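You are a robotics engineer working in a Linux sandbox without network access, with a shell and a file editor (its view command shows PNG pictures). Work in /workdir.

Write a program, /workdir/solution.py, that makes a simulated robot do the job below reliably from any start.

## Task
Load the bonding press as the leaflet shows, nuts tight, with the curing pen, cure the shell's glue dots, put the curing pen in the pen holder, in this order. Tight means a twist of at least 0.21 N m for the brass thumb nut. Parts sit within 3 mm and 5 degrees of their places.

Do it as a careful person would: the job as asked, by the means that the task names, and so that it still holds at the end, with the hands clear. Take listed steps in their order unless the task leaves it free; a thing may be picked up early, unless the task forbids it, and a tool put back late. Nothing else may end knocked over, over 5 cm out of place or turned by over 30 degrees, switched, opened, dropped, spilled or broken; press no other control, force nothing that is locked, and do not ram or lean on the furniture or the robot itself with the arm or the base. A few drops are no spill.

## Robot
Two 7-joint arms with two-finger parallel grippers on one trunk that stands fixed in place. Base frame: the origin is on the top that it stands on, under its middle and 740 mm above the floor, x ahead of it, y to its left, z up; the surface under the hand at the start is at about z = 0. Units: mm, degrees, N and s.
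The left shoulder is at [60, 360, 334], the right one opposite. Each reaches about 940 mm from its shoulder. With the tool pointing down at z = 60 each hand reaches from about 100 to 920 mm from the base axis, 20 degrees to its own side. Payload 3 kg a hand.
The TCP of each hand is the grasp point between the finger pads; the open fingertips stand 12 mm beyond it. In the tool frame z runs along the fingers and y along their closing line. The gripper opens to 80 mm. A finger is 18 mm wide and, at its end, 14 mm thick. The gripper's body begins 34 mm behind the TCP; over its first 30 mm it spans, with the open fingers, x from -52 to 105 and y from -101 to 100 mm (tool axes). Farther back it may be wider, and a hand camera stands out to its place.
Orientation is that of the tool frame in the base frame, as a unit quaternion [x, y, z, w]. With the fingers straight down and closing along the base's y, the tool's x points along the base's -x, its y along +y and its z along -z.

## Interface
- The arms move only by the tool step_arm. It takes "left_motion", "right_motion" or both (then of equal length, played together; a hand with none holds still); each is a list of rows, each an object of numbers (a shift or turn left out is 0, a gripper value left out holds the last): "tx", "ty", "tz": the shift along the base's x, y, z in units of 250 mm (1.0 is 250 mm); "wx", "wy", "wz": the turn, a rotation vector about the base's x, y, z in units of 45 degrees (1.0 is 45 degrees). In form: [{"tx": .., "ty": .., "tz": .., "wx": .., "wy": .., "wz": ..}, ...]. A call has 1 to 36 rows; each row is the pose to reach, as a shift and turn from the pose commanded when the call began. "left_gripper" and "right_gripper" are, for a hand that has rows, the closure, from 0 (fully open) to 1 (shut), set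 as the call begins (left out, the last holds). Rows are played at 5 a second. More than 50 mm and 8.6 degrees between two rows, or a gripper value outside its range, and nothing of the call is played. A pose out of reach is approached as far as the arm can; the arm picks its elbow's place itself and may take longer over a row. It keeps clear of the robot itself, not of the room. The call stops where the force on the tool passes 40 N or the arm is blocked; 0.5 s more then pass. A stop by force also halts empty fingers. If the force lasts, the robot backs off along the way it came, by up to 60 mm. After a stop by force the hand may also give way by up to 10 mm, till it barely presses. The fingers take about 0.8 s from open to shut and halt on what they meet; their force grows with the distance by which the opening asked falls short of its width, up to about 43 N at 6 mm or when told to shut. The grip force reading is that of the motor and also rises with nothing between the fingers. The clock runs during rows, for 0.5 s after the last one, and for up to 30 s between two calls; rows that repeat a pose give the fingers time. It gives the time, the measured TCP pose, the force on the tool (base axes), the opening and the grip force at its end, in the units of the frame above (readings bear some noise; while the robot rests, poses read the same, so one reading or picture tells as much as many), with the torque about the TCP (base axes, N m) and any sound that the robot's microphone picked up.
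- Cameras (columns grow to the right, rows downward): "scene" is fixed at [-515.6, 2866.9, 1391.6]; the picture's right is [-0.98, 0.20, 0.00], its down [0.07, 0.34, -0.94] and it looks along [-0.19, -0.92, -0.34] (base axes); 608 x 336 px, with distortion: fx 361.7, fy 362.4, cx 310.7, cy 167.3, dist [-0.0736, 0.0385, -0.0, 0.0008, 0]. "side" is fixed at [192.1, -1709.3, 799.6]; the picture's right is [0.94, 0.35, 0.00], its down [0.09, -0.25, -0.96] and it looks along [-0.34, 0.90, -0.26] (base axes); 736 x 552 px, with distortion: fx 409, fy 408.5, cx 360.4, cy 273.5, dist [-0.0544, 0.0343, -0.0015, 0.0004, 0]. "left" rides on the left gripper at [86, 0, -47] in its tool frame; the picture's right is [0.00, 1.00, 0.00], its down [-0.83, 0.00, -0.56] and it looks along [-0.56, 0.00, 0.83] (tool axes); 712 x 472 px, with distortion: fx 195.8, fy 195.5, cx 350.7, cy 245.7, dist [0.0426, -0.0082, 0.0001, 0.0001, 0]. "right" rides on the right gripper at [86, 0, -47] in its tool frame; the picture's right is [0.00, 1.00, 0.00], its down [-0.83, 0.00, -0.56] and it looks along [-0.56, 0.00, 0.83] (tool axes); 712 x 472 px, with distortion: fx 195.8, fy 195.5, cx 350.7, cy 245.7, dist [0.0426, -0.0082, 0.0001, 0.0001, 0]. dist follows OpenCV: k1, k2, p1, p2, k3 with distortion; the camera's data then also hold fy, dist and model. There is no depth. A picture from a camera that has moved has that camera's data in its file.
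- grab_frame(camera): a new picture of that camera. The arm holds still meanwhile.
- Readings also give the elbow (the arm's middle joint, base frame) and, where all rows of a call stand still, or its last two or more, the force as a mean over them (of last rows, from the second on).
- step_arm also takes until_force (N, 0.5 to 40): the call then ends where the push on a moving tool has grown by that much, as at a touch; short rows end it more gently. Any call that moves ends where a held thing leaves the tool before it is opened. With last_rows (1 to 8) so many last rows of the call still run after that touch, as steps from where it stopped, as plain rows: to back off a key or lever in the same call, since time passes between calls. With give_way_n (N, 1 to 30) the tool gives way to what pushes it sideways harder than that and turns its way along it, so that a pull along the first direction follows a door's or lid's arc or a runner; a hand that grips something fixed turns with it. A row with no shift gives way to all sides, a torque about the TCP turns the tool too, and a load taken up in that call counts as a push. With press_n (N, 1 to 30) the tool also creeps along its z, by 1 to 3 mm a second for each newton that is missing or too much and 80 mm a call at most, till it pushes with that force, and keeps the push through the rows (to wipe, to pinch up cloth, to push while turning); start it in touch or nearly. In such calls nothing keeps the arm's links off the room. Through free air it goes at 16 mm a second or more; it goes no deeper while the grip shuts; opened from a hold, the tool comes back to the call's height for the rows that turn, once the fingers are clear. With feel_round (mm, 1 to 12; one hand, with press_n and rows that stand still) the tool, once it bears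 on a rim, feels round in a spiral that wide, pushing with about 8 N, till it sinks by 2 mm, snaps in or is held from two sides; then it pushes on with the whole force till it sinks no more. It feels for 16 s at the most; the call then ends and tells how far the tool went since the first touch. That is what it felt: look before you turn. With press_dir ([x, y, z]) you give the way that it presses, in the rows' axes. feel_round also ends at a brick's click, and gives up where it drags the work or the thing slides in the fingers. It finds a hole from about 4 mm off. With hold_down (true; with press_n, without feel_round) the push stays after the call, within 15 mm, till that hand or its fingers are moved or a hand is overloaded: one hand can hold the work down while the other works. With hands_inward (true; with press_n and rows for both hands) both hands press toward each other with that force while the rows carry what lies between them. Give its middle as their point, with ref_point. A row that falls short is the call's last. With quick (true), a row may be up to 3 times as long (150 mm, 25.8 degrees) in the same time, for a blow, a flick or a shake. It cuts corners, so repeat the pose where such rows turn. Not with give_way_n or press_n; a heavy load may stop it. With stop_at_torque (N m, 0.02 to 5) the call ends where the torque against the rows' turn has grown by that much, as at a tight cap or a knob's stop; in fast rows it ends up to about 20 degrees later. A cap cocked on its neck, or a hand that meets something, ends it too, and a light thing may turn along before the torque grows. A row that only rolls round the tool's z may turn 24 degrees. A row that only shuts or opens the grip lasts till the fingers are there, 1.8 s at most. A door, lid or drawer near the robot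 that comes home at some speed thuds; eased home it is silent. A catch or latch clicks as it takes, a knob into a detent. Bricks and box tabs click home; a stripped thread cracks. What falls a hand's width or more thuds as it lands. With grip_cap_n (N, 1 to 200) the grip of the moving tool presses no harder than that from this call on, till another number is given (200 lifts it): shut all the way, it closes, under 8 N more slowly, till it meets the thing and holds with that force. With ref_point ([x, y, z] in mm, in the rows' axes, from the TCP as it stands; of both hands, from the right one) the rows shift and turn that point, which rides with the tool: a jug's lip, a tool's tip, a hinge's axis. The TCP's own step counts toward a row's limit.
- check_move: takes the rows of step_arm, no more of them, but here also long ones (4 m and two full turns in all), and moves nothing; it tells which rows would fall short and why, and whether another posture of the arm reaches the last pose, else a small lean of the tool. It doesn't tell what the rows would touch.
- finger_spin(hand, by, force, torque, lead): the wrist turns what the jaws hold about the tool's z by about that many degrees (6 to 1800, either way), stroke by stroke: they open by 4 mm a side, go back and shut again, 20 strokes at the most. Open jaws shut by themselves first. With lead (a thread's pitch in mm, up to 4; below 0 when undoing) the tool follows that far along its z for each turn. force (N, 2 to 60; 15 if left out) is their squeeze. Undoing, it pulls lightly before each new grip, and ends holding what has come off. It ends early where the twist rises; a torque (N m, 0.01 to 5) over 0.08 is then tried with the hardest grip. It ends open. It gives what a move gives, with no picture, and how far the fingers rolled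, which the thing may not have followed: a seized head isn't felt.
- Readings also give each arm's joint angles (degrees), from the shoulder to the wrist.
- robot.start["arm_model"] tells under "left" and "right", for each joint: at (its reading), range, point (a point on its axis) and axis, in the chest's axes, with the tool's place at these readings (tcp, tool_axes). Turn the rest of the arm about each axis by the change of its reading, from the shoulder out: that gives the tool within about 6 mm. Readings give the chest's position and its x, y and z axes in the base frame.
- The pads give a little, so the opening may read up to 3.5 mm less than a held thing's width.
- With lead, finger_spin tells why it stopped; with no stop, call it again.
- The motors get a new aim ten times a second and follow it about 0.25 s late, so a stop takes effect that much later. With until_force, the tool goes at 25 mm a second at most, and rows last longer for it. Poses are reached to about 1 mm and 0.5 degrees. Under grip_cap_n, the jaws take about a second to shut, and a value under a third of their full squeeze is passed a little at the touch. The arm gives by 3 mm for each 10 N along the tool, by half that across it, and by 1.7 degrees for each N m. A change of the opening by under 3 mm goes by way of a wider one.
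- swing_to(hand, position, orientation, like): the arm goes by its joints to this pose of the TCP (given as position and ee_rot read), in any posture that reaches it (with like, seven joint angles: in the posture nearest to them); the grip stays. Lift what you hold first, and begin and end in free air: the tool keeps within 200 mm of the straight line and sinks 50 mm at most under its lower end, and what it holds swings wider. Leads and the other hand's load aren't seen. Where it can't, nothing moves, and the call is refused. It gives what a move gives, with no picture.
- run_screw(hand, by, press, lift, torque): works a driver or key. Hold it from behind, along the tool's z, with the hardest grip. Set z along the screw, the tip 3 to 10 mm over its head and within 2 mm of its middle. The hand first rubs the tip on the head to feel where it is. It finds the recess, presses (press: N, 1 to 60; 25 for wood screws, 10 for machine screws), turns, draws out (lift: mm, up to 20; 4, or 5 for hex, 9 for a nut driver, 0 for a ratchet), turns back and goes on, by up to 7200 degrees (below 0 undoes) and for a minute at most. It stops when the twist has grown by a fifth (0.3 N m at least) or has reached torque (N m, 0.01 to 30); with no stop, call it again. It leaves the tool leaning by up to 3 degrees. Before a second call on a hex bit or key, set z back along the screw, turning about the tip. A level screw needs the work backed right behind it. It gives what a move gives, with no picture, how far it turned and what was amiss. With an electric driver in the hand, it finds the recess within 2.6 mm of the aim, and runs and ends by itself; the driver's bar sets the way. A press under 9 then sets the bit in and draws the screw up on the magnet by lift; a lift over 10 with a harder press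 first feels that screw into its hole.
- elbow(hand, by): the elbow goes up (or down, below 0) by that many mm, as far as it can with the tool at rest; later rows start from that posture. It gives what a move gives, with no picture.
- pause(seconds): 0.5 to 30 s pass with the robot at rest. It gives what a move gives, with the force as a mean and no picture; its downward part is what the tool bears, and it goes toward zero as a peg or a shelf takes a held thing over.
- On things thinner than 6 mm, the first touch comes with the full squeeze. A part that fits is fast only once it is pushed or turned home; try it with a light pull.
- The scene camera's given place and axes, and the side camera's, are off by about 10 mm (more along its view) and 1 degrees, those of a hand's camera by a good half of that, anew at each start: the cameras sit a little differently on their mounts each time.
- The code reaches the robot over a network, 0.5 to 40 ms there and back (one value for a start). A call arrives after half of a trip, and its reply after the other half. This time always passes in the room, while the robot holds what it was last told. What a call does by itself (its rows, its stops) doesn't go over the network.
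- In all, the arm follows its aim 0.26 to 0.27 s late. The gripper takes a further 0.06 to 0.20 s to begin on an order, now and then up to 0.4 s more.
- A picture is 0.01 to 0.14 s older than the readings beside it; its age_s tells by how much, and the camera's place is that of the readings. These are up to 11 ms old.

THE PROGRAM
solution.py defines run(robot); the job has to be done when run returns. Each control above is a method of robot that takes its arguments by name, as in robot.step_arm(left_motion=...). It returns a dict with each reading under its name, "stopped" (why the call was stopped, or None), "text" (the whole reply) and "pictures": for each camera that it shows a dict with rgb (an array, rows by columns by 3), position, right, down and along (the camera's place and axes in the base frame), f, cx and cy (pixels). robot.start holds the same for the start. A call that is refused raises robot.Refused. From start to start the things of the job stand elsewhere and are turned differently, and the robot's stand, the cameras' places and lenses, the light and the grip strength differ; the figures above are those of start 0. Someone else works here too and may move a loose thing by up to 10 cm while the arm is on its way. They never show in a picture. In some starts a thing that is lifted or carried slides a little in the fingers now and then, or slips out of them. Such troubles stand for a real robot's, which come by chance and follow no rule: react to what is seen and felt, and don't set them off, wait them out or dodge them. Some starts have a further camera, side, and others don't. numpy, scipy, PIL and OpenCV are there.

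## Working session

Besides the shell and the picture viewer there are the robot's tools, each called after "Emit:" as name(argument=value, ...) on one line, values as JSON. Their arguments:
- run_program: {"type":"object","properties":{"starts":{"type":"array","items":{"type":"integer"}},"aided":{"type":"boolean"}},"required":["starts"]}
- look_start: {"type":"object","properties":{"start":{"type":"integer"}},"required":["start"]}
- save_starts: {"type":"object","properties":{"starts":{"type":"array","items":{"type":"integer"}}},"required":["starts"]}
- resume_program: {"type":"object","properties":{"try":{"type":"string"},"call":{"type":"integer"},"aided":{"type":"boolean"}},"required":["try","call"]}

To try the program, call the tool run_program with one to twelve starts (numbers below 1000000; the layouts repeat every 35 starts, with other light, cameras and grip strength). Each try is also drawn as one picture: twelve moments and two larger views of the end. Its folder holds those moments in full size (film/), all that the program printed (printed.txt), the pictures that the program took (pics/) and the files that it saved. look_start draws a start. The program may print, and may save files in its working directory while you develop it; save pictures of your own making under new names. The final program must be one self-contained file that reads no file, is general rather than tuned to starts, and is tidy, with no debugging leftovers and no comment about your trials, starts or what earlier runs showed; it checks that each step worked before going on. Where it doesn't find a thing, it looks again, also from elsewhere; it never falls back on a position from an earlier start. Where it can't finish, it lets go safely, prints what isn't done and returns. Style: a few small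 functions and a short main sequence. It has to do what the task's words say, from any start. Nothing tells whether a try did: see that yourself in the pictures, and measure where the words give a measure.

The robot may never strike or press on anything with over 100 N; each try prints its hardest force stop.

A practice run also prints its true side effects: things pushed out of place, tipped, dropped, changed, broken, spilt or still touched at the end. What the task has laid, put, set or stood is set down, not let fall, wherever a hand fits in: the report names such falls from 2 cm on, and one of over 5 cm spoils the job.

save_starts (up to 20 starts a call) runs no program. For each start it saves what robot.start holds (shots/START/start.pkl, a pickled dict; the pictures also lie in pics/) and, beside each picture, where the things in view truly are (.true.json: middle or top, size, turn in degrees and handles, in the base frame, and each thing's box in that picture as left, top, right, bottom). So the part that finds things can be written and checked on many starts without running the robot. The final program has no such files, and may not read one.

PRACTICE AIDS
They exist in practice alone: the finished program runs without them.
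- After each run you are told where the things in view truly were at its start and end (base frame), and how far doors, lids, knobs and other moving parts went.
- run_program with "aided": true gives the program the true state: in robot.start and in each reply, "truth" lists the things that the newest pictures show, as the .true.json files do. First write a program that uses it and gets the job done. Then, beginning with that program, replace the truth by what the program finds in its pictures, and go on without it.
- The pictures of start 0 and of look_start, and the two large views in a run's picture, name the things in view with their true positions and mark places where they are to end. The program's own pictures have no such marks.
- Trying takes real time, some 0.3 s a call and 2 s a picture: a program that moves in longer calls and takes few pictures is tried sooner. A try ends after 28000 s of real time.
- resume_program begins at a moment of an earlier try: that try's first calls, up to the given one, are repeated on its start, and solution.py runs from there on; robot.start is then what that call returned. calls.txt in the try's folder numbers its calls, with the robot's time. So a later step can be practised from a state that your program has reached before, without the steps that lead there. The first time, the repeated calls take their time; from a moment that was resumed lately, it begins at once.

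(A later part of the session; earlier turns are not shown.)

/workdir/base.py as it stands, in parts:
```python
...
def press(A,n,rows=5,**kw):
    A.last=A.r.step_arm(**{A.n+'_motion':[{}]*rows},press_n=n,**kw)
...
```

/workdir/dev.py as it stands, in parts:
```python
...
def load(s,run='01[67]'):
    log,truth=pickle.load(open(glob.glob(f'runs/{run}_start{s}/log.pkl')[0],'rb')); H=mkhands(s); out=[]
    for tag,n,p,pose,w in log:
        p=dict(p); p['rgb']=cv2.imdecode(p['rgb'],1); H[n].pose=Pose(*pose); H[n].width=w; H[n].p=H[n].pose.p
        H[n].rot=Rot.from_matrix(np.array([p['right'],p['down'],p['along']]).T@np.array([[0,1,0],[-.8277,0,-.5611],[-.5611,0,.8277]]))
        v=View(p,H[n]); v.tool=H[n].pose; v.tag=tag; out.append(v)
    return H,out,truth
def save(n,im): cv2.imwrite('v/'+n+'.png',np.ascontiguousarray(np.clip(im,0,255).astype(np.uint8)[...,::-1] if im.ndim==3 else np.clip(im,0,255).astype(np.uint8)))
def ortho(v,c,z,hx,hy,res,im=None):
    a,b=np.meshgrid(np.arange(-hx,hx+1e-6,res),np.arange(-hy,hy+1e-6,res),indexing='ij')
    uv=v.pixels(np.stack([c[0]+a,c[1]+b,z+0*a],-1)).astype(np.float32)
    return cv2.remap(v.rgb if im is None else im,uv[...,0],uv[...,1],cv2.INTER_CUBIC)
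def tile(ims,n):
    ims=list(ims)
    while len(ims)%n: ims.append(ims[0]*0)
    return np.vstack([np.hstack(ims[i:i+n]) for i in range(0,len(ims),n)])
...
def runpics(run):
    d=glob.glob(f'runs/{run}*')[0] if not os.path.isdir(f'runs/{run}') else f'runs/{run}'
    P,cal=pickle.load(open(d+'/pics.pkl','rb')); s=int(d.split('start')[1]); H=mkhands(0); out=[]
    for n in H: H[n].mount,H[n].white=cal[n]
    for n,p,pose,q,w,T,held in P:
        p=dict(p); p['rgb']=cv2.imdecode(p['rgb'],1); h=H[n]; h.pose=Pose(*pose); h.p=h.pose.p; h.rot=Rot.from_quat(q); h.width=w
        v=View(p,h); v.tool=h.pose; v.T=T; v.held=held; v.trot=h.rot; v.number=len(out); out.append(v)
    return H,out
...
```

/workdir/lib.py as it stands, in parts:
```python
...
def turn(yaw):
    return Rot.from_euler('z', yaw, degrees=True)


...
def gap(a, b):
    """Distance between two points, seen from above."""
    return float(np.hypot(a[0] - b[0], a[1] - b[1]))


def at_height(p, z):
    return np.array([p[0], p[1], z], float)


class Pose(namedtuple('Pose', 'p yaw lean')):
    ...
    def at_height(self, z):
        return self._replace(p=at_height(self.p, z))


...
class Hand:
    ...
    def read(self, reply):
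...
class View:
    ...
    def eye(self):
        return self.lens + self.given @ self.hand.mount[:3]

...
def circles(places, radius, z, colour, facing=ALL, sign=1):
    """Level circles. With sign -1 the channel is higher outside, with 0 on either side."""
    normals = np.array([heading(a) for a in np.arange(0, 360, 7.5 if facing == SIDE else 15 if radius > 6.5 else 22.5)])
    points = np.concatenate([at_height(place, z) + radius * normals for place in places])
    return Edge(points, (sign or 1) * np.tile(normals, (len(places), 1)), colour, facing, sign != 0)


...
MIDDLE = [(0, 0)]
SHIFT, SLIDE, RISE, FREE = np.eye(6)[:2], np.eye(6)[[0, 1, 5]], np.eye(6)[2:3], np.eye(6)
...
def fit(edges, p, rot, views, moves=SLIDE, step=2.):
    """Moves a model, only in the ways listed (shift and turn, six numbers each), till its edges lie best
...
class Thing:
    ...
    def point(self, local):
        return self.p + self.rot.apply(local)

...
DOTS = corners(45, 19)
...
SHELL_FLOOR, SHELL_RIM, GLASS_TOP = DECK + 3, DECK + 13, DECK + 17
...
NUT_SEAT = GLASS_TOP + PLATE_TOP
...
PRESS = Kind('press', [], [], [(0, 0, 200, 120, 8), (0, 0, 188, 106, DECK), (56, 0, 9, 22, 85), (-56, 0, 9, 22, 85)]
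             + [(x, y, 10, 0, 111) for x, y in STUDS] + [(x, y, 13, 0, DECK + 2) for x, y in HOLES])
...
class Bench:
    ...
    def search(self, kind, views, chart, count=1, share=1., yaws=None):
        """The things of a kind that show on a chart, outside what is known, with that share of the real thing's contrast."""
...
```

View /workdir/v/a.png

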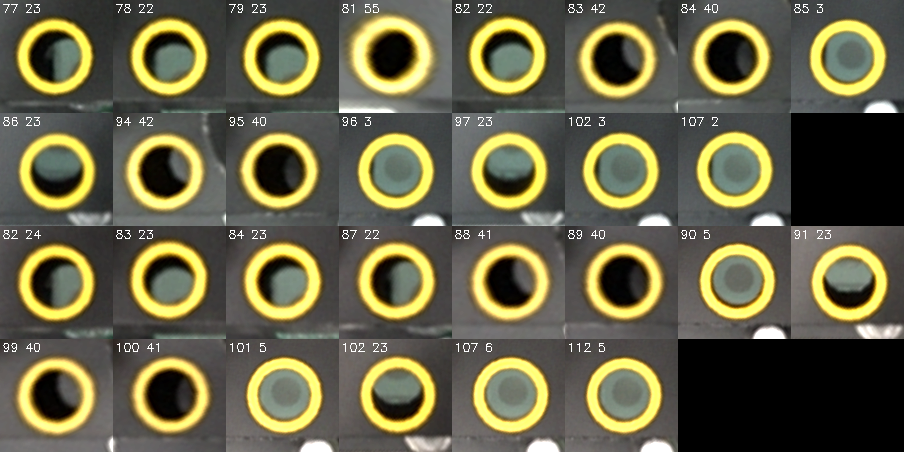

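```bash
cd /workdir && cat > t_dot2.py <<'E'
from dev import *
import re
out=[]
for d in sorted(glob.glob('runs/04[57]_*')+glob.glob('runs/040_*')):
    run=d.split('/')[1]; L=open(d+'/log.txt').read()
    if 'is_pale' not in L: continue
    try: H,V=runpics(run)
    except Exception: continue
    m=re.search(r'<press \[ *(\S+) +(\S+) +\S+ *\] y(\S+)>',L); press=Thing(PRESS,np.array([float(m[1]),float(m[2]),0]),turn(float(m[3])))
    for k,dot in enumerate(DOTS):
        p=press.point([*dot,SHELL_RIM]); vs=[v for v in V[40:] if not v.held and gap(v.eye,p)<22 and abs(v.eye[2]-p[2]-125)<10]
        if len(vs)<2: continue
        R=[]
        for v in vs:
            c,_,sc=fit([circles(MIDDLE,9.5,NUT_SEAT,'brass'),circles(MIDDLE,7,NUT_SEAT,'brass',sign=-1)],at_height(p,0),turn(0),[v],SHIFT,1.)
            R.append((ortho(v,c,NUT_SEAT,14,14,.25,np.float32(v.rgb)),ortho(v,p,SHELL_RIM,8,8,.25,np.float32(v.rgb)),v.hand.white,gap(v.eye,p)))
        out.append((run,k,R))
pickle.dump(out,open('cache/dots.pkl','wb'))
E
python t_dot2.py; python - <<'E'
import pickle,numpy as np
np.set_printoptions(precision=0,suppress=True,linewidth=200)
D=pickle.load(open('/workdir/cache/dots.pkl','rb'))
a=np.arange(-14,14.01,.25); r=np.hypot(*np.meshgrid(a,a))
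bins=[(0,2),(2,4),(4,5),(5,6),(6,6.5),(6.5,7),(7,7.5),(7.5,9),(11,13)]
def prof(im): return np.array([np.log(im[(r>=lo)&(r<hi)].mean(0)) for lo,hi in bins])
for run,k,R in D:
    d=prof(R[1][0])-prof(R[0][0])
    print(run[4:],k,f'{R[0][3]:.0f}',1000*d@[-1,.5,.5],1000*d.mean(1), *( [1000*(prof(R[2][0])-prof(R[1][0]))@[-1,.5,.5]] if len(R)>2 else []))
E
```

```text
start70 2 8 [ 78.  44.  10.  40. 209. 255.  54.   2.   1.] [178. 124.  82.  97. 302. 281.  73.  46.  45.]
start73 0 6 [ 85.  53.  35.  38. 133. 223.  72.  21.  -2.] [161. 106.  85.  62. 215. 255.  67.  29.  38.]
start73 1 6 [ 34.  23.  16.  32. 108. 190.  46.   8.   4.] [ 49.  33.  34.  23. 131. 223.  44. -11.  -6.]
start73 2 5 [ 32.  25.  18.  37. 128. 172.  48.  11.   3.] [ 86.  68.  62.  35. 173. 209.  67.  24.  44.]
start73 3 4 [ 75.  46.  29.  54. 174. 173.  34.   1.  -0.] [130.  89.  71.  62. 251. 200.  42.  19.  22.]
start76 0 3 [102.  55.  12.  25. 197. 398.  65. -19.   2.] [138.  70.  36.   9. 220. 354.  -4. -42. -47.]
start76 1 3 [ 48.  21.  -2.  13. 164. 340.  71.  17.  -5.] [109.  62.  38.  26. 238. 304. -15. -51.   3.]
start76 2 1 [ 55.  36.   2.  27. 200. 291.  67.  13.  -3.] [132. 119.  87.  88. 285. 273.  58.  41.  41.]
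start76 3 3 [108.  60.  10.  29. 191. 315.  63.  12.   3.] [243. 201. 133. 122. 317. 401. 119.  91. 105.]
start78 0 2 [ 89.  51.  15.  36. 138. 166.  93.  33.  -3.] [150.  95.  41.  42. 152. 147.  72.  44.  69.]
start78 1 0 [ 63.  23.  -0.  11. 108. 150.  71.  14.  -0.] [  -9.  -36. -108.  -88.   80.   70.  -28.  -79.  -96.]
start78 2 2 [ 61.  39.   7.  24.  98. 130.  62.  10.  -4.] [ 99.  50.   7.   9. 104. 138.  61.  15.  37.]
start78 3 1 [ 99.  61.  13.  21.  89. 136.  73.  17.   8.] [ 89.  41. -30. -33.  69. 102.  18. -37. -40.]
start79 0 6 [ 92.  70.  28.  22. 112. 181.  49.   7.  -2.] [ 92.  43.  -1. -42. 120. 189.  29. -23.  -7.]
start79 1 4 [ 49.  42.  25.  25.  99. 149.  34.  -4.  -3.] [ 57.  30.   9. -29. 103. 157.  26. -10. -24.]
start79 2 6 [ 87.  64.  33.  30. 127. 189.  53.   2.  -1.] [  9.  -3. -29. -68.  71. 142.  -2. -58. -43.]
start79 3 7 [113.  55.  41.  60. 231. 218.  46. -13.   4.] [182. 113.  67.  53. 319. 218.  37.  17.  11.]
start91 0 18 [20. 23. 13. 24. 33. 27. 23. 24. 17.] [-392. -395. -436. -433. -446. -463. -468. -432. -389.] [ -64.    4.   99.   67. -276. -862. -678. -716.  -11.]
start91 1 20 [ -25.   34.   94.   55. -307. -942. -689. -727.  -21.] [ 262.  347.  440.  410.   29.  -99.  754.  747. -688.] [ 68.  38.   7.  20. 153. 374.  64.  14.   2.]
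start91 2 3 [ 84.  55.   9.  30. 170. 313.  51.  -7.  -2.] [  41.    7.  -64.  -64.   92.  230.  -47. -105. -156.]
start91 3 2 [101.  64.  10.  30. 164. 374.  59.  -5.   0.] [106.  56. -19. -26. 133. 338.   6. -43. -81.]
start100 1 3 [ 54.  43.   2.  23. 163. 161.  62.   8.   7.] [117.  99.  14.  64. 152.  93.   6. -22. -37.]
start100 2 10 [ 15.  17.   2.  27. 184. 189.  53.   8.   2.] [110. 120.  81.  95. 274. 203.  64.  32.  40.] [ -1.  -0.  -3.  -9. -28.  -7.  -6.   1.   1.]
start100 3 9 [ 89.  58.  11.  38. 179. 158.  42.  -5.  -2.] [ -27.  -60. -110. -103.   75.   -1. -122. -156. -178.]
start90 0 9 [ 89.  41.  11.  32. 155. 176.  69.  18.  -2.] [234. 165. 119. 122. 277. 274. 168. 136. 144.]
start90 1 7 [ 82.  42.   6.  22. 144. 196.  79.  12.   0.] [212. 150.  98.  99. 230. 261. 152.  97. 124.]
start90 2 7 [ 74.  30.   6.  30. 147. 187.  62.   8.  -2.] [ 13. -49. -80. -74.  94.  87. -48. -86. -89.]
start90 3 8 [ 92.  44.  11.  24. 121. 148.  55.   4.   4.] [148.  90.  43.  48. 169. 180.  88.  51.  67.]
start92 0 4 [ 95.  51.  -1.  21. 159. 223.  78.   9.  -9.] [343. 287. 178. 178. 302. 295. 132.  87.  96.]
start92 1 1 [ 39.  27.  -7.  16. 117. 172.  65.  25.  -5.] [155. 107.  27.  22. 115. 148.  26. -14. -16.]
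start92 2 5 [-6. -3.  1. 12. 49. 37. 13.  1.  1.] [ 45.  33.  15.   3.  -6. -27. -44. -48. -44.] [-1.  0. -2. -0. 17.  2. -2. -1. -0.]
start92 3 6 [ 62.  40.   5.  29. 135. 123.  53.  15. -11.] [282. 241. 175. 160. 244. 207. 147. 118. 149.]
start94 0 1 [ 58.  42.  34.  42. 155. 197.  62.   5.   0.] [268. 226. 197. 150. 308. 334. 190. 163. 171.]
start94 1 1 [ 45.  49.  34.  33.  84. 123.  33.  -4.   0.] [  12.  -16.  -39.  -91.   23.   83.  -36.  -77. -105.]
start94 2 8 [ 21.  15.  16.  22.  39. -11. -16.   3.  -2.] [ -56.  -59.  -70.  -47.   16.  -98. -121.  -85. -104.]
start94 3 7 [ 26.  18.   6.  15.  52.  32. -13. -10. -28.] [  11.  -20.  -32.  -50.    2.  -43. -102.  -66.  -59.]
start95 0 6 [112.  67.  16.  37. 210. 260.  61.   0.   2.] [140.  81.  13. -14. 245. 261.  47. -10.  -2.]
start95 1 7 [ 62.  37.   4.  32. 259. 309.  81.  25.  -1.] [260. 234. 183. 204. 497. 459. 212. 168. 212.]
start95 2 6 [ 65.  40.   4.  16. 163. 261.  64.  12.   3.] [224. 177. 107.  99. 310. 352. 132.  82. 127.]
start95 3 6 [ 95.  46.  20.  33. 169. 252.  64.   1.  -0.] [147.  70.  10.  -0. 202. 247.  40.  -6. -24.]
start96 0 5 [ 97.  57.   4.  37. 193. 213.  75.  -6.  -2.] [124.  74.  -7.   9. 187. 149.   6. -45. -55.]
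start96 1 5 [ 61.  36.   1.  31. 146. 186.  66.   9.   6.] [125.  75.  18.  29. 134. 157.  36.  -9.  -4.]
start96 2 5 [ 74.  43.  -8.  23. 127. 137.  51.   0.   9.] [ 56.  38. -16. -22.   3.  44.  -4. -39. -49.]
start96 3 5 [110.  65.   1.  30. 189. 293. 116.   8.   4.] [190. 150.  73.  73. 257. 316. 107.  14.  39.]
start97 0 4 [ 92.  34.  13.  31. 162. 270.  59.  20.   1.] [262. 195. 170. 151. 397. 392. 149. 128. 181.]
start97 1 4 [ 56.  25.  12.  24. 132. 243.  52.  15.   4.] [181. 111.  82.  69. 223. 292.  87.  82.  78.]
start97 2 5 [ 45.  24.   5.  32. 149. 203.  33.  -1.   3.] [  9. -43. -49. -53. 117. 131. -38. -54. -69.]
start97 3 5 [ 77.  28.  12.  36. 201. 228.  56.   4.  -1.] [ 99.  36.  13.   7. 234. 169.  23.   3.   4.]
start98 0 5 [117.  67.  13.  34. 206. 240.  73.  -8.   1.] [  35.  -23. -115. -111.   98.   95.  -60. -106. -128.]
start98 1 3 [ 60.  28.  -0.  27. 181. 219.  63.  -4.  -0.] [ -33.  -64. -108. -106.   95.   94.  -67. -111. -144.]
start98 2 2 [ 62.  45.  13.  35. 202. 251.  89.  15.  -2.] [ 93.  69.  10.  17. 208. 209.  47.  15.  -4.]
start98 3 4 [115.  77.   9.  41. 222. 254.  86.   3.   5.] [ 94.  48. -52. -61. 155. 162.  12. -48. -53.]
start99 0 7 [ 91.  49.  25.  37. 214. 296.  42. -11.  -7.] [ 177.   71.   26.  -33.  207.  192.  -91. -136. -195.]
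start99 1 7 [ 59.  19.  12.  32. 217. 315.  71.  20.   5.] [  97.   -7.  -40.  -22.  194.  202.  -53.  -87. -114.]
start99 2 6 [ 2. 12.  4. 14. 48. 63. 29. -5.  4.] [ -76.  -97. -122. -135.  -80.  -63. -103. -139. -175.] [  6.   6.   4.   1.  -9. -10.  -6.  -4.  -0.]
start99 3 2 [ 28.  16.   3.   9.  76. 112.  62.  18. -19.] [209. 156. 134. 127. 213. 211. 136.  94. 123.]
```

```bash
cd /workdir && python - <<'E'
from dev import *
D={(r,k):R for r,k,R in pickle.load(open('/workdir/cache/dots.pkl','rb'))}
ims=[]
for key in [('047_start92',0),('047_start92',2),('047_start94',2),('047_start99',2),('047_start100',2),('047_start95',1)]:
    R=D[key]
    for j in (0,1): ims.append(cv2.resize(np.clip(R[j][0][16:-16,16:-16]*1.6,0,255),None,fx=3,fy=3,interpolation=cv2.INTER_CUBIC))
save('a',tile(ims,4))
E
```

```text
(no output)
```

View /workdir/v/a.png

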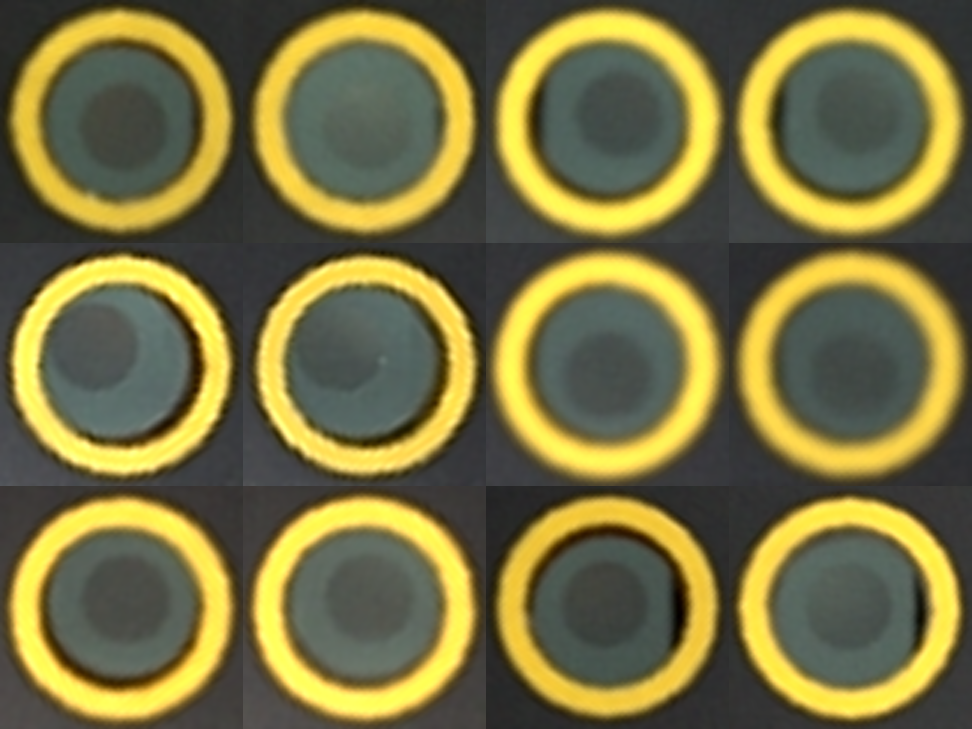

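```bash
cd /workdir && python - <<'E'
from dev import *
H,V=runpics('047_start92')
g=lambda im:255*(im/255.)**.6
save('a',tile([g(V[n].rgb[150:472,180:540]) for n in (94,95,96,97,83,85)],3))
print([V[n].pose for n in (94,96)])
E
```

```text
[Pose(p=array([ 285.9, -175.5,  139.7]), yaw=np.float64(-66.74688141496543), lean=np.float64(9.928168855571867)), Pose(p=array([ 356.1, -151.3,  140.1]), yaw=np.float64(35.56011494078565), lean=np.float64(10.129441034574564))]
```

View /workdir/v/a.png

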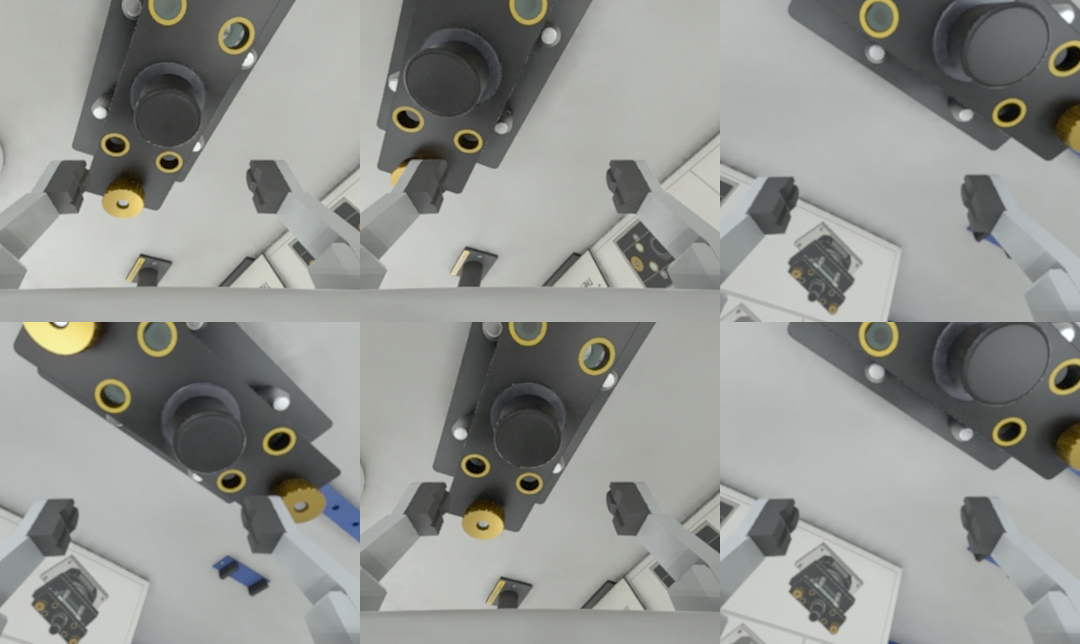

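```bash
cd /workdir && ./lg 047_start92 " cure$" 180 | grep -v "is_pale" | sed -n 1,40p; grep -n -B2 -A1 "pause" runs/047_start92/calls.txt | cut -c1-220 | head -24
```

```text
 1279 cure
 1279  load curing pen
 1282   -> False 0.000 
 1284   -> False 0.000 
 1303   -> False 0.000 
 1305   -> False 0.000 
 1305  choose <pen [ 390.1 -519.8    6. ] s0.72 m0.00> [<pen [ 256.2 -195.   108.7]>] []
 1305   -> [r w40 (390.1,-519.8,117.0 y20 l30)->(256.2,-195.0,219.7 y90 l30)] 
 1309    ->  <pen [ 390.2 -520.2    6. ] s0.72 m0.00>TRUE[390.0, -520.0, 67.0] y-90.0 t0 z[6.0, 128.0]
 1324   ->  width 17.5 force 20.2
 1327   ->  #88 w17.5 held [-55.4   0.   96. ] centre [ 257.1 -194.9  239.6] TRUE[257.0, -195.0, 240.0] y-20.0 t0 z[178.0, 301.0]
 1342   ->  #89 w17.5 held [-55.4   0.   96. ] centre [ 293.9 -194.5  239.8] TRUE[294.0, -194.0, 239.0] y-20.0 t0 z[178.0, 301.0]
 1358   ->  #90 w17.5 held [-55.4   0.   96. ] centre [ 256.6 -104.7  239.8] TRUE[257.0, -105.0, 240.0] y-20.0 t0 z[179.0, 301.0]
 1371   ->  #91 w17.5 held [-55.4   0.   96. ] centre [ 295.1 -104.9  239.9] TRUE[295.0, -105.0, 240.0] y-20.0 t0 z[179.0, 301.0]
 1385    ->  #92 w17.5 held [-55.4   0.   96. ] centre [ 390.5 -521.   136.3] TRUE[391.0, -521.0, 136.0] y-90.0 t0 z[75.0, 197.0]
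 1395   STOP r (390.6,-519.3,116.9 y20 l30) F [0.5, 1.0, 0.8] 24 :  
 1395   -> True (390.6,-519.3,116.9 y20 l30) F[0.5, 1.0, 0.8]
 1398   -> <pen [ 389.3 -520.1    6. ] s0.71 m0.00> off [-0.8 -0.2  0. ] TRUE[390.0, -520.0, 67.0] y-90.0 t0 z[6.0, 128.0]
 1398  load curing pen
 1412   -> True 0.086 [array([41.9, 43.6, 38.3], dtype=float32), array([55.1, 62.1, 55.1], dtype=float32)]
 1414   -> True 0.035 [array([43.3, 46.8, 42.3], dtype=float32), array([48.4, 54.7, 48.6], dtype=float32)]
 1432   -> False 0.003 [array([42.7, 48. , 45.4], dtype=float32), array([45.3, 52. , 47.6], dtype=float32)]
 1434   -> True 0.072 [array([38.9, 42. , 38.8], dtype=float32), array([49.8, 57.6, 53.4], dtype=float32)]
 1434  choose <pen [ 390.1 -519.8    6. ] s0.72 m0.00> [<pen [ 294.2 -195.   108.7]>] []
 1434   -> [r w40 (390.1,-519.8,117.0 y20 l30)->(294.2,-195.0,219.7 y90 l30)] 
 1438    ->  <pen [ 390.8 -519.8    6. ] s0.72 m0.00>TRUE[390.0, -520.0, 67.0] y-90.0 t0 z[6.0, 128.0]
 1453   ->  width 17.4 force 19.8
 1456   ->  #99 w17.4 held [-55.3   0.   97.3] centre [ 293.7 -195.   238.7] TRUE[294.0, -195.0, 239.0] y-19.0 t0 z[178.0, 300.0]
 1473    ->  #100 w17.4 held [-55.3   0.   97.3] centre [ 389.1 -519.5  137.6] TRUE[389.0, -520.0, 138.0] y-89.0 t0 z[77.0, 199.0]
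 1483   STOP r (390.5,-519.1,118.0 y20 l30) F [0.1, -1.4, 0.4] 25 :  
 1483   -> True (390.5,-519.1,118.0 y20 l30) F[0.1, -1.4, 0.4]
 1486   -> <pen [ 389.1 -519.8    6. ] s0.72 m0.00> off [-1.  0.  0.] TRUE[390.0, -520.0, 67.0] y-89.0 t0 z[6.0, 128.0]
 1486  load curing pen
 1489   -> False 0.004 [array([42.7, 48. , 45.4], dtype=float32), array([43.6, 50. , 45.9], dtype=float32)]
 1489  choose <pen [ 390.1 -519.8    6. ] s0.72 m0.00> [<pen [ 294.2 -195.   108.7]>] []
 1489   -> [r w40 (390.1,-519.8,117.0 y20 l30)->(294.2,-195.0,219.7 y90 l30)] 
 1493    ->  <pen [ 390.2 -520.     6. ] s0.72 m0.00>TRUE[390.0, -520.0, 67.0] y-89.0 t0 z[6.0, 128.0]
 1506   ->  width 17.5 force 19.9
 1510   ->  #104 w17.5 held [-56.1   0.   95.9] centre [ 294.3 -195.4  240. ] TRUE[294.0, -195.0, 240.0] y-19.0 t0 z[179.0, 301.0]
 1524    ->  #105 w17.5 held [-56.1   0.   95.9] centre [ 390.7 -519.2  137.5] TRUE[391.0, -519.0, 138.0] y-88.0 t0 z[76.0, 199.0]
682-682 1333.5 s step_arm
683-683 1334.5 s step_arm
684:684 1339.5 s pause
685-685 1340.6 s step_arm
--
692-692 1348.6 s step_arm
693-693 1349.5 s step_arm
694:694 1354.6 s pause
695-695 1355.7 s step_arm
--
700-700 1362.0 s step_arm
701-701 1362.9 s step_arm
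702:702 1368.0 s pause
703-703 1369.1 s step_arm
--
707-707 1374.2 s step_arm
708-708 1375.2 s step_arm
709:709 1380.2 s pause
710-710 1381.3 s step_arm
--
758-758 1462.2 s step_arm
759-759 1463.1 s step_arm
760:760 1468.1 s pause
761-761 1469.2 s step_arm
```

```bash
cd /workdir && wc -l src/*.py && cat src/p1_core.py
```

```text
  281 src/p1_core.py
  252 src/p2_vision.py
  304 src/p3_things.py
  277 src/p4_plan.py
  459 src/p5_work.py
  158 src/p6_job.py
 1731 total
"""Loads the bonding press, tightens its nuts, cures the glue dots and puts the curing pen back.

Lengths are in mm and angles in degrees, in the base frame unless a name says otherwise.
"""
from collections import Counter, namedtuple
from contextlib import suppress
from copy import copy
from dataclasses import dataclass, replace
from functools import lru_cache
from itertools import islice, product

import cv2
import numpy as np
from scipy.ndimage import map_coordinates
from scipy.optimize import least_squares
from scipy.spatial.transform import Rotation as Rot

UP = np.array([0., 0., 1.])
CAMERA = np.array([86., 0., -47.])  # a hand camera's place in its tool frame
HIGH = 315.  # a fingertip height that clears everything on the bench
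AT_REST = [25, 0, -85, 111, 0, 69, 0]  # joint angles that turn the shoulder's bulge out of the other arm's way

# Where the hands take pictures of the bench: bearing and distance from the arm's base, and lean.
STATIONS = (45, 330, 20), (18, 480, 15), (0, 330, 20), (-14, 480, 15), (-45, 520, 15), (-40, 330, 20), (-80, 300, 20)
OTHER_STATIONS = (60, 300, 25), (30, 400, 10), (5, 500, 5), (-20, 270, 30), (-30, 470, 5), (-60, 400, 15), (-70, 260, 30)


class Trouble(Exception):
    """A step that did not work, and may be tried again."""


class GiveUp(Exception):
    """The job can't be finished."""


# ---------------------------------------------------------------- geometry

def wrap(angle, period=360.):
    return (angle + period / 2) % period - period / 2


def turn(yaw):
    return Rot.from_euler('z', yaw, degrees=True)


def heading(yaw):
    return np.array([np.cos(np.radians(yaw)), np.sin(np.radians(yaw)), 0.])


def bearing(vector):
    return np.degrees(np.arctan2(vector[1], vector[0]))


def gap(a, b):
    """Distance between two points, seen from above."""
    return float(np.hypot(a[0] - b[0], a[1] - b[1]))


def at_height(p, z):
    return np.array([p[0], p[1], z], float)


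class Pose(namedtuple('Pose', 'p yaw lean')):
    """A hand's pose with level jaws. At yaw 0 its camera is on the robot's side; lean raises the camera."""

    @property
    def rot(self):
        return Rot.from_euler('yz', [180 + self.lean, self.yaw], degrees=True)

    def shifted(self, by):
        return self._replace(p=self.p + by)

    def at_height(self, z):
        return self._replace(p=at_height(self.p, z))


# ---------------------------------------------------------------- the hands

class Hand:
    """One arm with its gripper and camera."""

    def __init__(self, robot, name):
        self.robot, self.name = robot, name
        self.side = 1 if name == 'left' else -1
        self.base = at_height(robot.start['arm_model'][name]['point'][0], robot.start['chest position'][2])
        self.mount = np.zeros(6)  # how the camera sits off its given place, in its own axes
        self.white = None  # the bench's colour in this camera
        self.held = None  # what it carries, in the tool frame
        self.grip = None  # how that was taken, and what for
        self.parked = False
        self.read(robot.start)

    def read(self, reply):
        self.reply = reply
        self.p = np.array(reply[self.name + '_position'], float)
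        self.rot = Rot.from_quat(reply[self.name + '_ee_rot'])
        self.width = reply[self.name + '_grip_width']
        self.joints = list(reply[self.name + '_joint angles'])
        self.stopped = reply['stopped']
        yaw = bearing(self.rot.apply([0, 1, 0])) - 90
        finger = self.rot.apply(UP)
        self.pose = Pose(self.p, yaw, np.degrees(np.arctan2(-finger @ heading(yaw), -finger[2])))

    def polar(self, pose):
        """Bearing, distance, height, wrist roll and lean of a pose, about this arm's own base."""
        azimuth = bearing(pose.p - self.base)
        return np.array([azimuth, gap(pose.p, self.base), pose.p[2],
                         wrap(pose.yaw - azimuth + 45 * self.side), pose.lean])

    def unpolar(self, azimuth, radius, z, roll, lean):
        return Pose(at_height(self.base + radius * heading(azimuth), z), azimuth + roll - 45 * self.side, lean)

    def wrist(self, pose):
        """About where the forearm ends, from the shoulder."""
        finger = pose.rot.apply(UP)
        back = pose.p - 207 * finger - self.base
        outward = at_height(back, 0) - (at_height(back, 0) @ finger) * finger
        return back - 88 * outward / np.linalg.norm(outward)

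    def slack(self, pose):
        """How far the arm stays from being folded up, stretched or out of wrist roll; below 0 it can't."""
        span = np.linalg.norm(self.wrist(pose))
        return min(span - 228, 700 - span, gap(pose.p - 207 * pose.rot.apply(UP), self.base) - 200, 2 * (156 - abs(self.polar(pose)[3])))

    def elbow_room(self, pose):
        """How far the wrist stays from crowding the other arm's base, and the forearm from crowding the trunk."""
        forearm = at_height(self.wrist(pose), 0)
        nearest = self.base + forearm * np.clip(-self.base @ forearm / (forearm @ forearm), 0, 1)
        return min(gap(pose.p - 207 * pose.rot.apply(UP), self.base * [1, -1, 1]) - 230,
                   1.5 * (gap(nearest, (np.clip(nearest[0], -96, 0), 0)) - 105))

    def arc(self, start, end):
        """Poses on a way that is straight far from the arm's base and goes round it near by, so that the arm doesn't fold up."""
        a, b = self.polar(start), self.polar(end)
        length = np.hypot(np.radians(b[0] - a[0]) * max(a[1], b[1]), np.linalg.norm((b - a)[1:3]))
        count = int(max(length / 40, np.hypot(abs(b[0] - a[0] + b[3] - a[3]), b[4] - a[4]) / 7.5)) + 1
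        poses = []
        for k in range(1, count):
            step = a + (b - a) * k / count
            half, off = np.radians([min(abs(b[0] - a[0]) / 2, 80), min(abs(step[0] - (a[0] + b[0]) / 2), 80)])
            step[1] = max(step[1] * np.cos(half) / np.cos(off), min(step[1], 400))
            while step[1] < 400 and abs(step[3]) < 150 and self.slack(self.unpolar(*step)) < 0:
                step[1] += 5
            poses.append(self.unpolar(*step))
        return poses + [end]

    def rows(self, poses):
        rows, last = [], np.zeros(3)
        for pose in poses:
            spin = (pose.rot * self.rot.inv()).as_rotvec(degrees=True)
            if np.linalg.norm(spin - last) > 180:  # a turn that goes on past half a circle
                spin *= 1 - 360 / np.linalg.norm(spin)
            rows.append(dict(zip(('tx', 'ty', 'tz', 'wx', 'wy', 'wz'), map(float, [*(pose.p - self.p) / 250, *spin / 45]))))
            last = spin
        return rows

    def call(self, control, **arguments):
        try:
            self.read(control(**arguments))
        except self.robot.Refused as refusal:
            raise Trouble(f'the robot refused a move: {refusal}') from refusal

    def step(self, rows, opening=None, **options):
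        if opening is not None:
            options[self.name + '_gripper'] = float(np.clip(1 - opening / 80, 0, 1))
        self.call(self.robot.step_arm, **{self.name + '_motion': rows}, **options)

    def follow(self, poses, speed=42, rest=0, opening=None, **options):
        """Moves through the poses, by at most `speed` mm a row; False where something stopped it."""
        path, last = [], self.pose
        for pose in poses:
            yaw, lean = wrap(pose.yaw - last.yaw), pose.lean - last.lean
            count = int(max(np.linalg.norm(pose.p - last.p) / speed, np.hypot(yaw, lean) / 7.8)) + 1
            path += [Pose(last.p + (pose.p - last.p) * k, last.yaw + yaw * k, last.lean + lean * k)
                     for k in np.arange(1, count + 1) / count]
            last = pose
        path += [last] * rest
        while path:
            count = min(len(path), 36)
            while sum(abs(wrap(b.yaw - a.yaw)) for a, b in zip(path, path[1:count])) > 150:
                count -= 1
            self.step(self.rows(path[:count]), opening, **options)
            if self.stopped:
                return False
            path = path[count:]
            if path and np.linalg.norm(path[0].p - self.p) > 48:
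                return self.follow(path, speed, 0, opening, **options)
        return True

    def error(self, pose):
        return max(np.linalg.norm(pose.p - self.p), 2 * np.degrees((pose.rot * self.rot.inv()).magnitude()))

    def settle(self, pose, within=.5):
        """Corrects the small error that a move leaves."""
        for _ in range(4):
            if self.error(pose) < within or not self.follow([pose], speed=15, rest=1):
                break
        return self.error(pose) < within + 1.5

    def unwind(self):
        """Rolls the wrist back toward the middle of its range."""
        by = -self.side * (self.joints[6] + 45)
        self.follow([self.pose._replace(yaw=self.pose.yaw + by * k) for k in (.5, 1)])

    def swing_to(self, pose, joints):
        self.call(self.robot.swing_to, hand=self.name, position=pose.p.tolist(), orientation=pose.rot.as_quat().tolist(), like=joints)

    def set_opening(self, opening):
        """Opens or shuts the fingers. A stop by force halts them, so then it eases off and asks again."""
        for rise in 0, .5, .5, 1, 1:
            self.step([{'tz': rise / 250}] * (2 + int(abs(opening - self.width) / 25)), opening)
            if not self.stopped:
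                return True
        return False

    def look(self):
        return View(self.robot.grab_frame(camera=self.name)['pictures'][self.name], self)


class View:
    """A hand camera's picture, with the way between its pixels and the room."""

    def __init__(self, picture, hand):
        self.picture, self.hand, self.pose = picture, hand, hand.pose
        self.rgb = picture['rgb']
        self.given = np.array([picture['right'], picture['down'], picture['along']]).T
        self.lens = hand.p + hand.rot.apply(CAMERA)
        height, width = self.rgb.shape[:2]
        self.open = np.zeros((height, width), bool)  # off the picture's rim and clear of the hand's own fingers
        self.open[3:int(.64 * height), 3:-3] = True
        self.open[3:int(.9 * height), abs(np.arange(width) - picture['cx']) < .9 * hand.width] = True

    def without(self, mask):
        """The view with a part of it painted over in the colours round that part."""
        view, kept = copy(self), np.float32(~mask)
        paint = cv2.blur(self.rgb * kept[..., None], (25, 25)) / (cv2.blur(kept, (25, 25))[..., None] + 1e-6)
        view.rgb, view.open = np.where(mask[..., None], np.uint8(paint + .5), self.rgb), self.open & ~mask
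        return view

    @property
    def eye(self):
        return self.lens + self.given @ self.hand.mount[:3]

    @property
    def axes(self):
        return self.given @ cv2.Rodrigues(np.radians(self.hand.mount[3:]))[0]

    def distort(self, x, y):
        k1, k2, p1, p2 = self.picture.get('dist', [0] * 4)[:4]
        r = x * x + y * y
        gain = 1 + (k1 + k2 * r) * r
        return x * gain + 2 * p1 * x * y + p2 * (r + 2 * x * x), y * gain + 2 * p2 * x * y + p1 * (r + 2 * y * y)

    def pixels(self, points):
        x, y, z = np.tensordot(self.axes, points - self.eye, (0, -1))
        depth = np.maximum(z, np.sqrt(x * x + y * y) / 2.4 + 1e-6)
        x, y = self.distort(x / depth, y / depth)
        p = self.picture
        return np.stack([p['cx'] + p['f'] * x, p['cy'] + p.get('fy', p['f']) * y], -1)

    def rays(self, pixels):
        p, pixels = self.picture, np.asarray(pixels, float)
        x, y = u, v = (pixels[..., 0] - p['cx']) / p['f'], (pixels[..., 1] - p['cy']) / p.get('fy', p['f'])
        for _ in range(8):
            a, b = self.distort(x, y)
            x, y = x + u - a, y + v - b
        return np.stack([x, y, np.ones_like(x)], -1) @ self.axes.T

    def sees(self, points):
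        u, v = np.moveaxis(self.pixels(points), -1, 0).astype(int)
        return self.open[v.clip(0, self.open.shape[0] - 1), u.clip(0, self.open.shape[1] - 1)]

    def remoteness(self, points):
        """Low for what the camera sees from near and from above."""
        return np.sqrt((points - self.eye) ** 2 @ [2.2, 2.2, 1])

    def sample(self, image, points):
        pixels = self.pixels(points).astype(np.float32)
        if pixels.ndim == 3:
            return cv2.remap(image, pixels, None, cv2.INTER_LINEAR, borderMode=cv2.BORDER_REPLICATE)
        return map_coordinates(image, pixels.T[::-1], order=1, mode='nearest')
```

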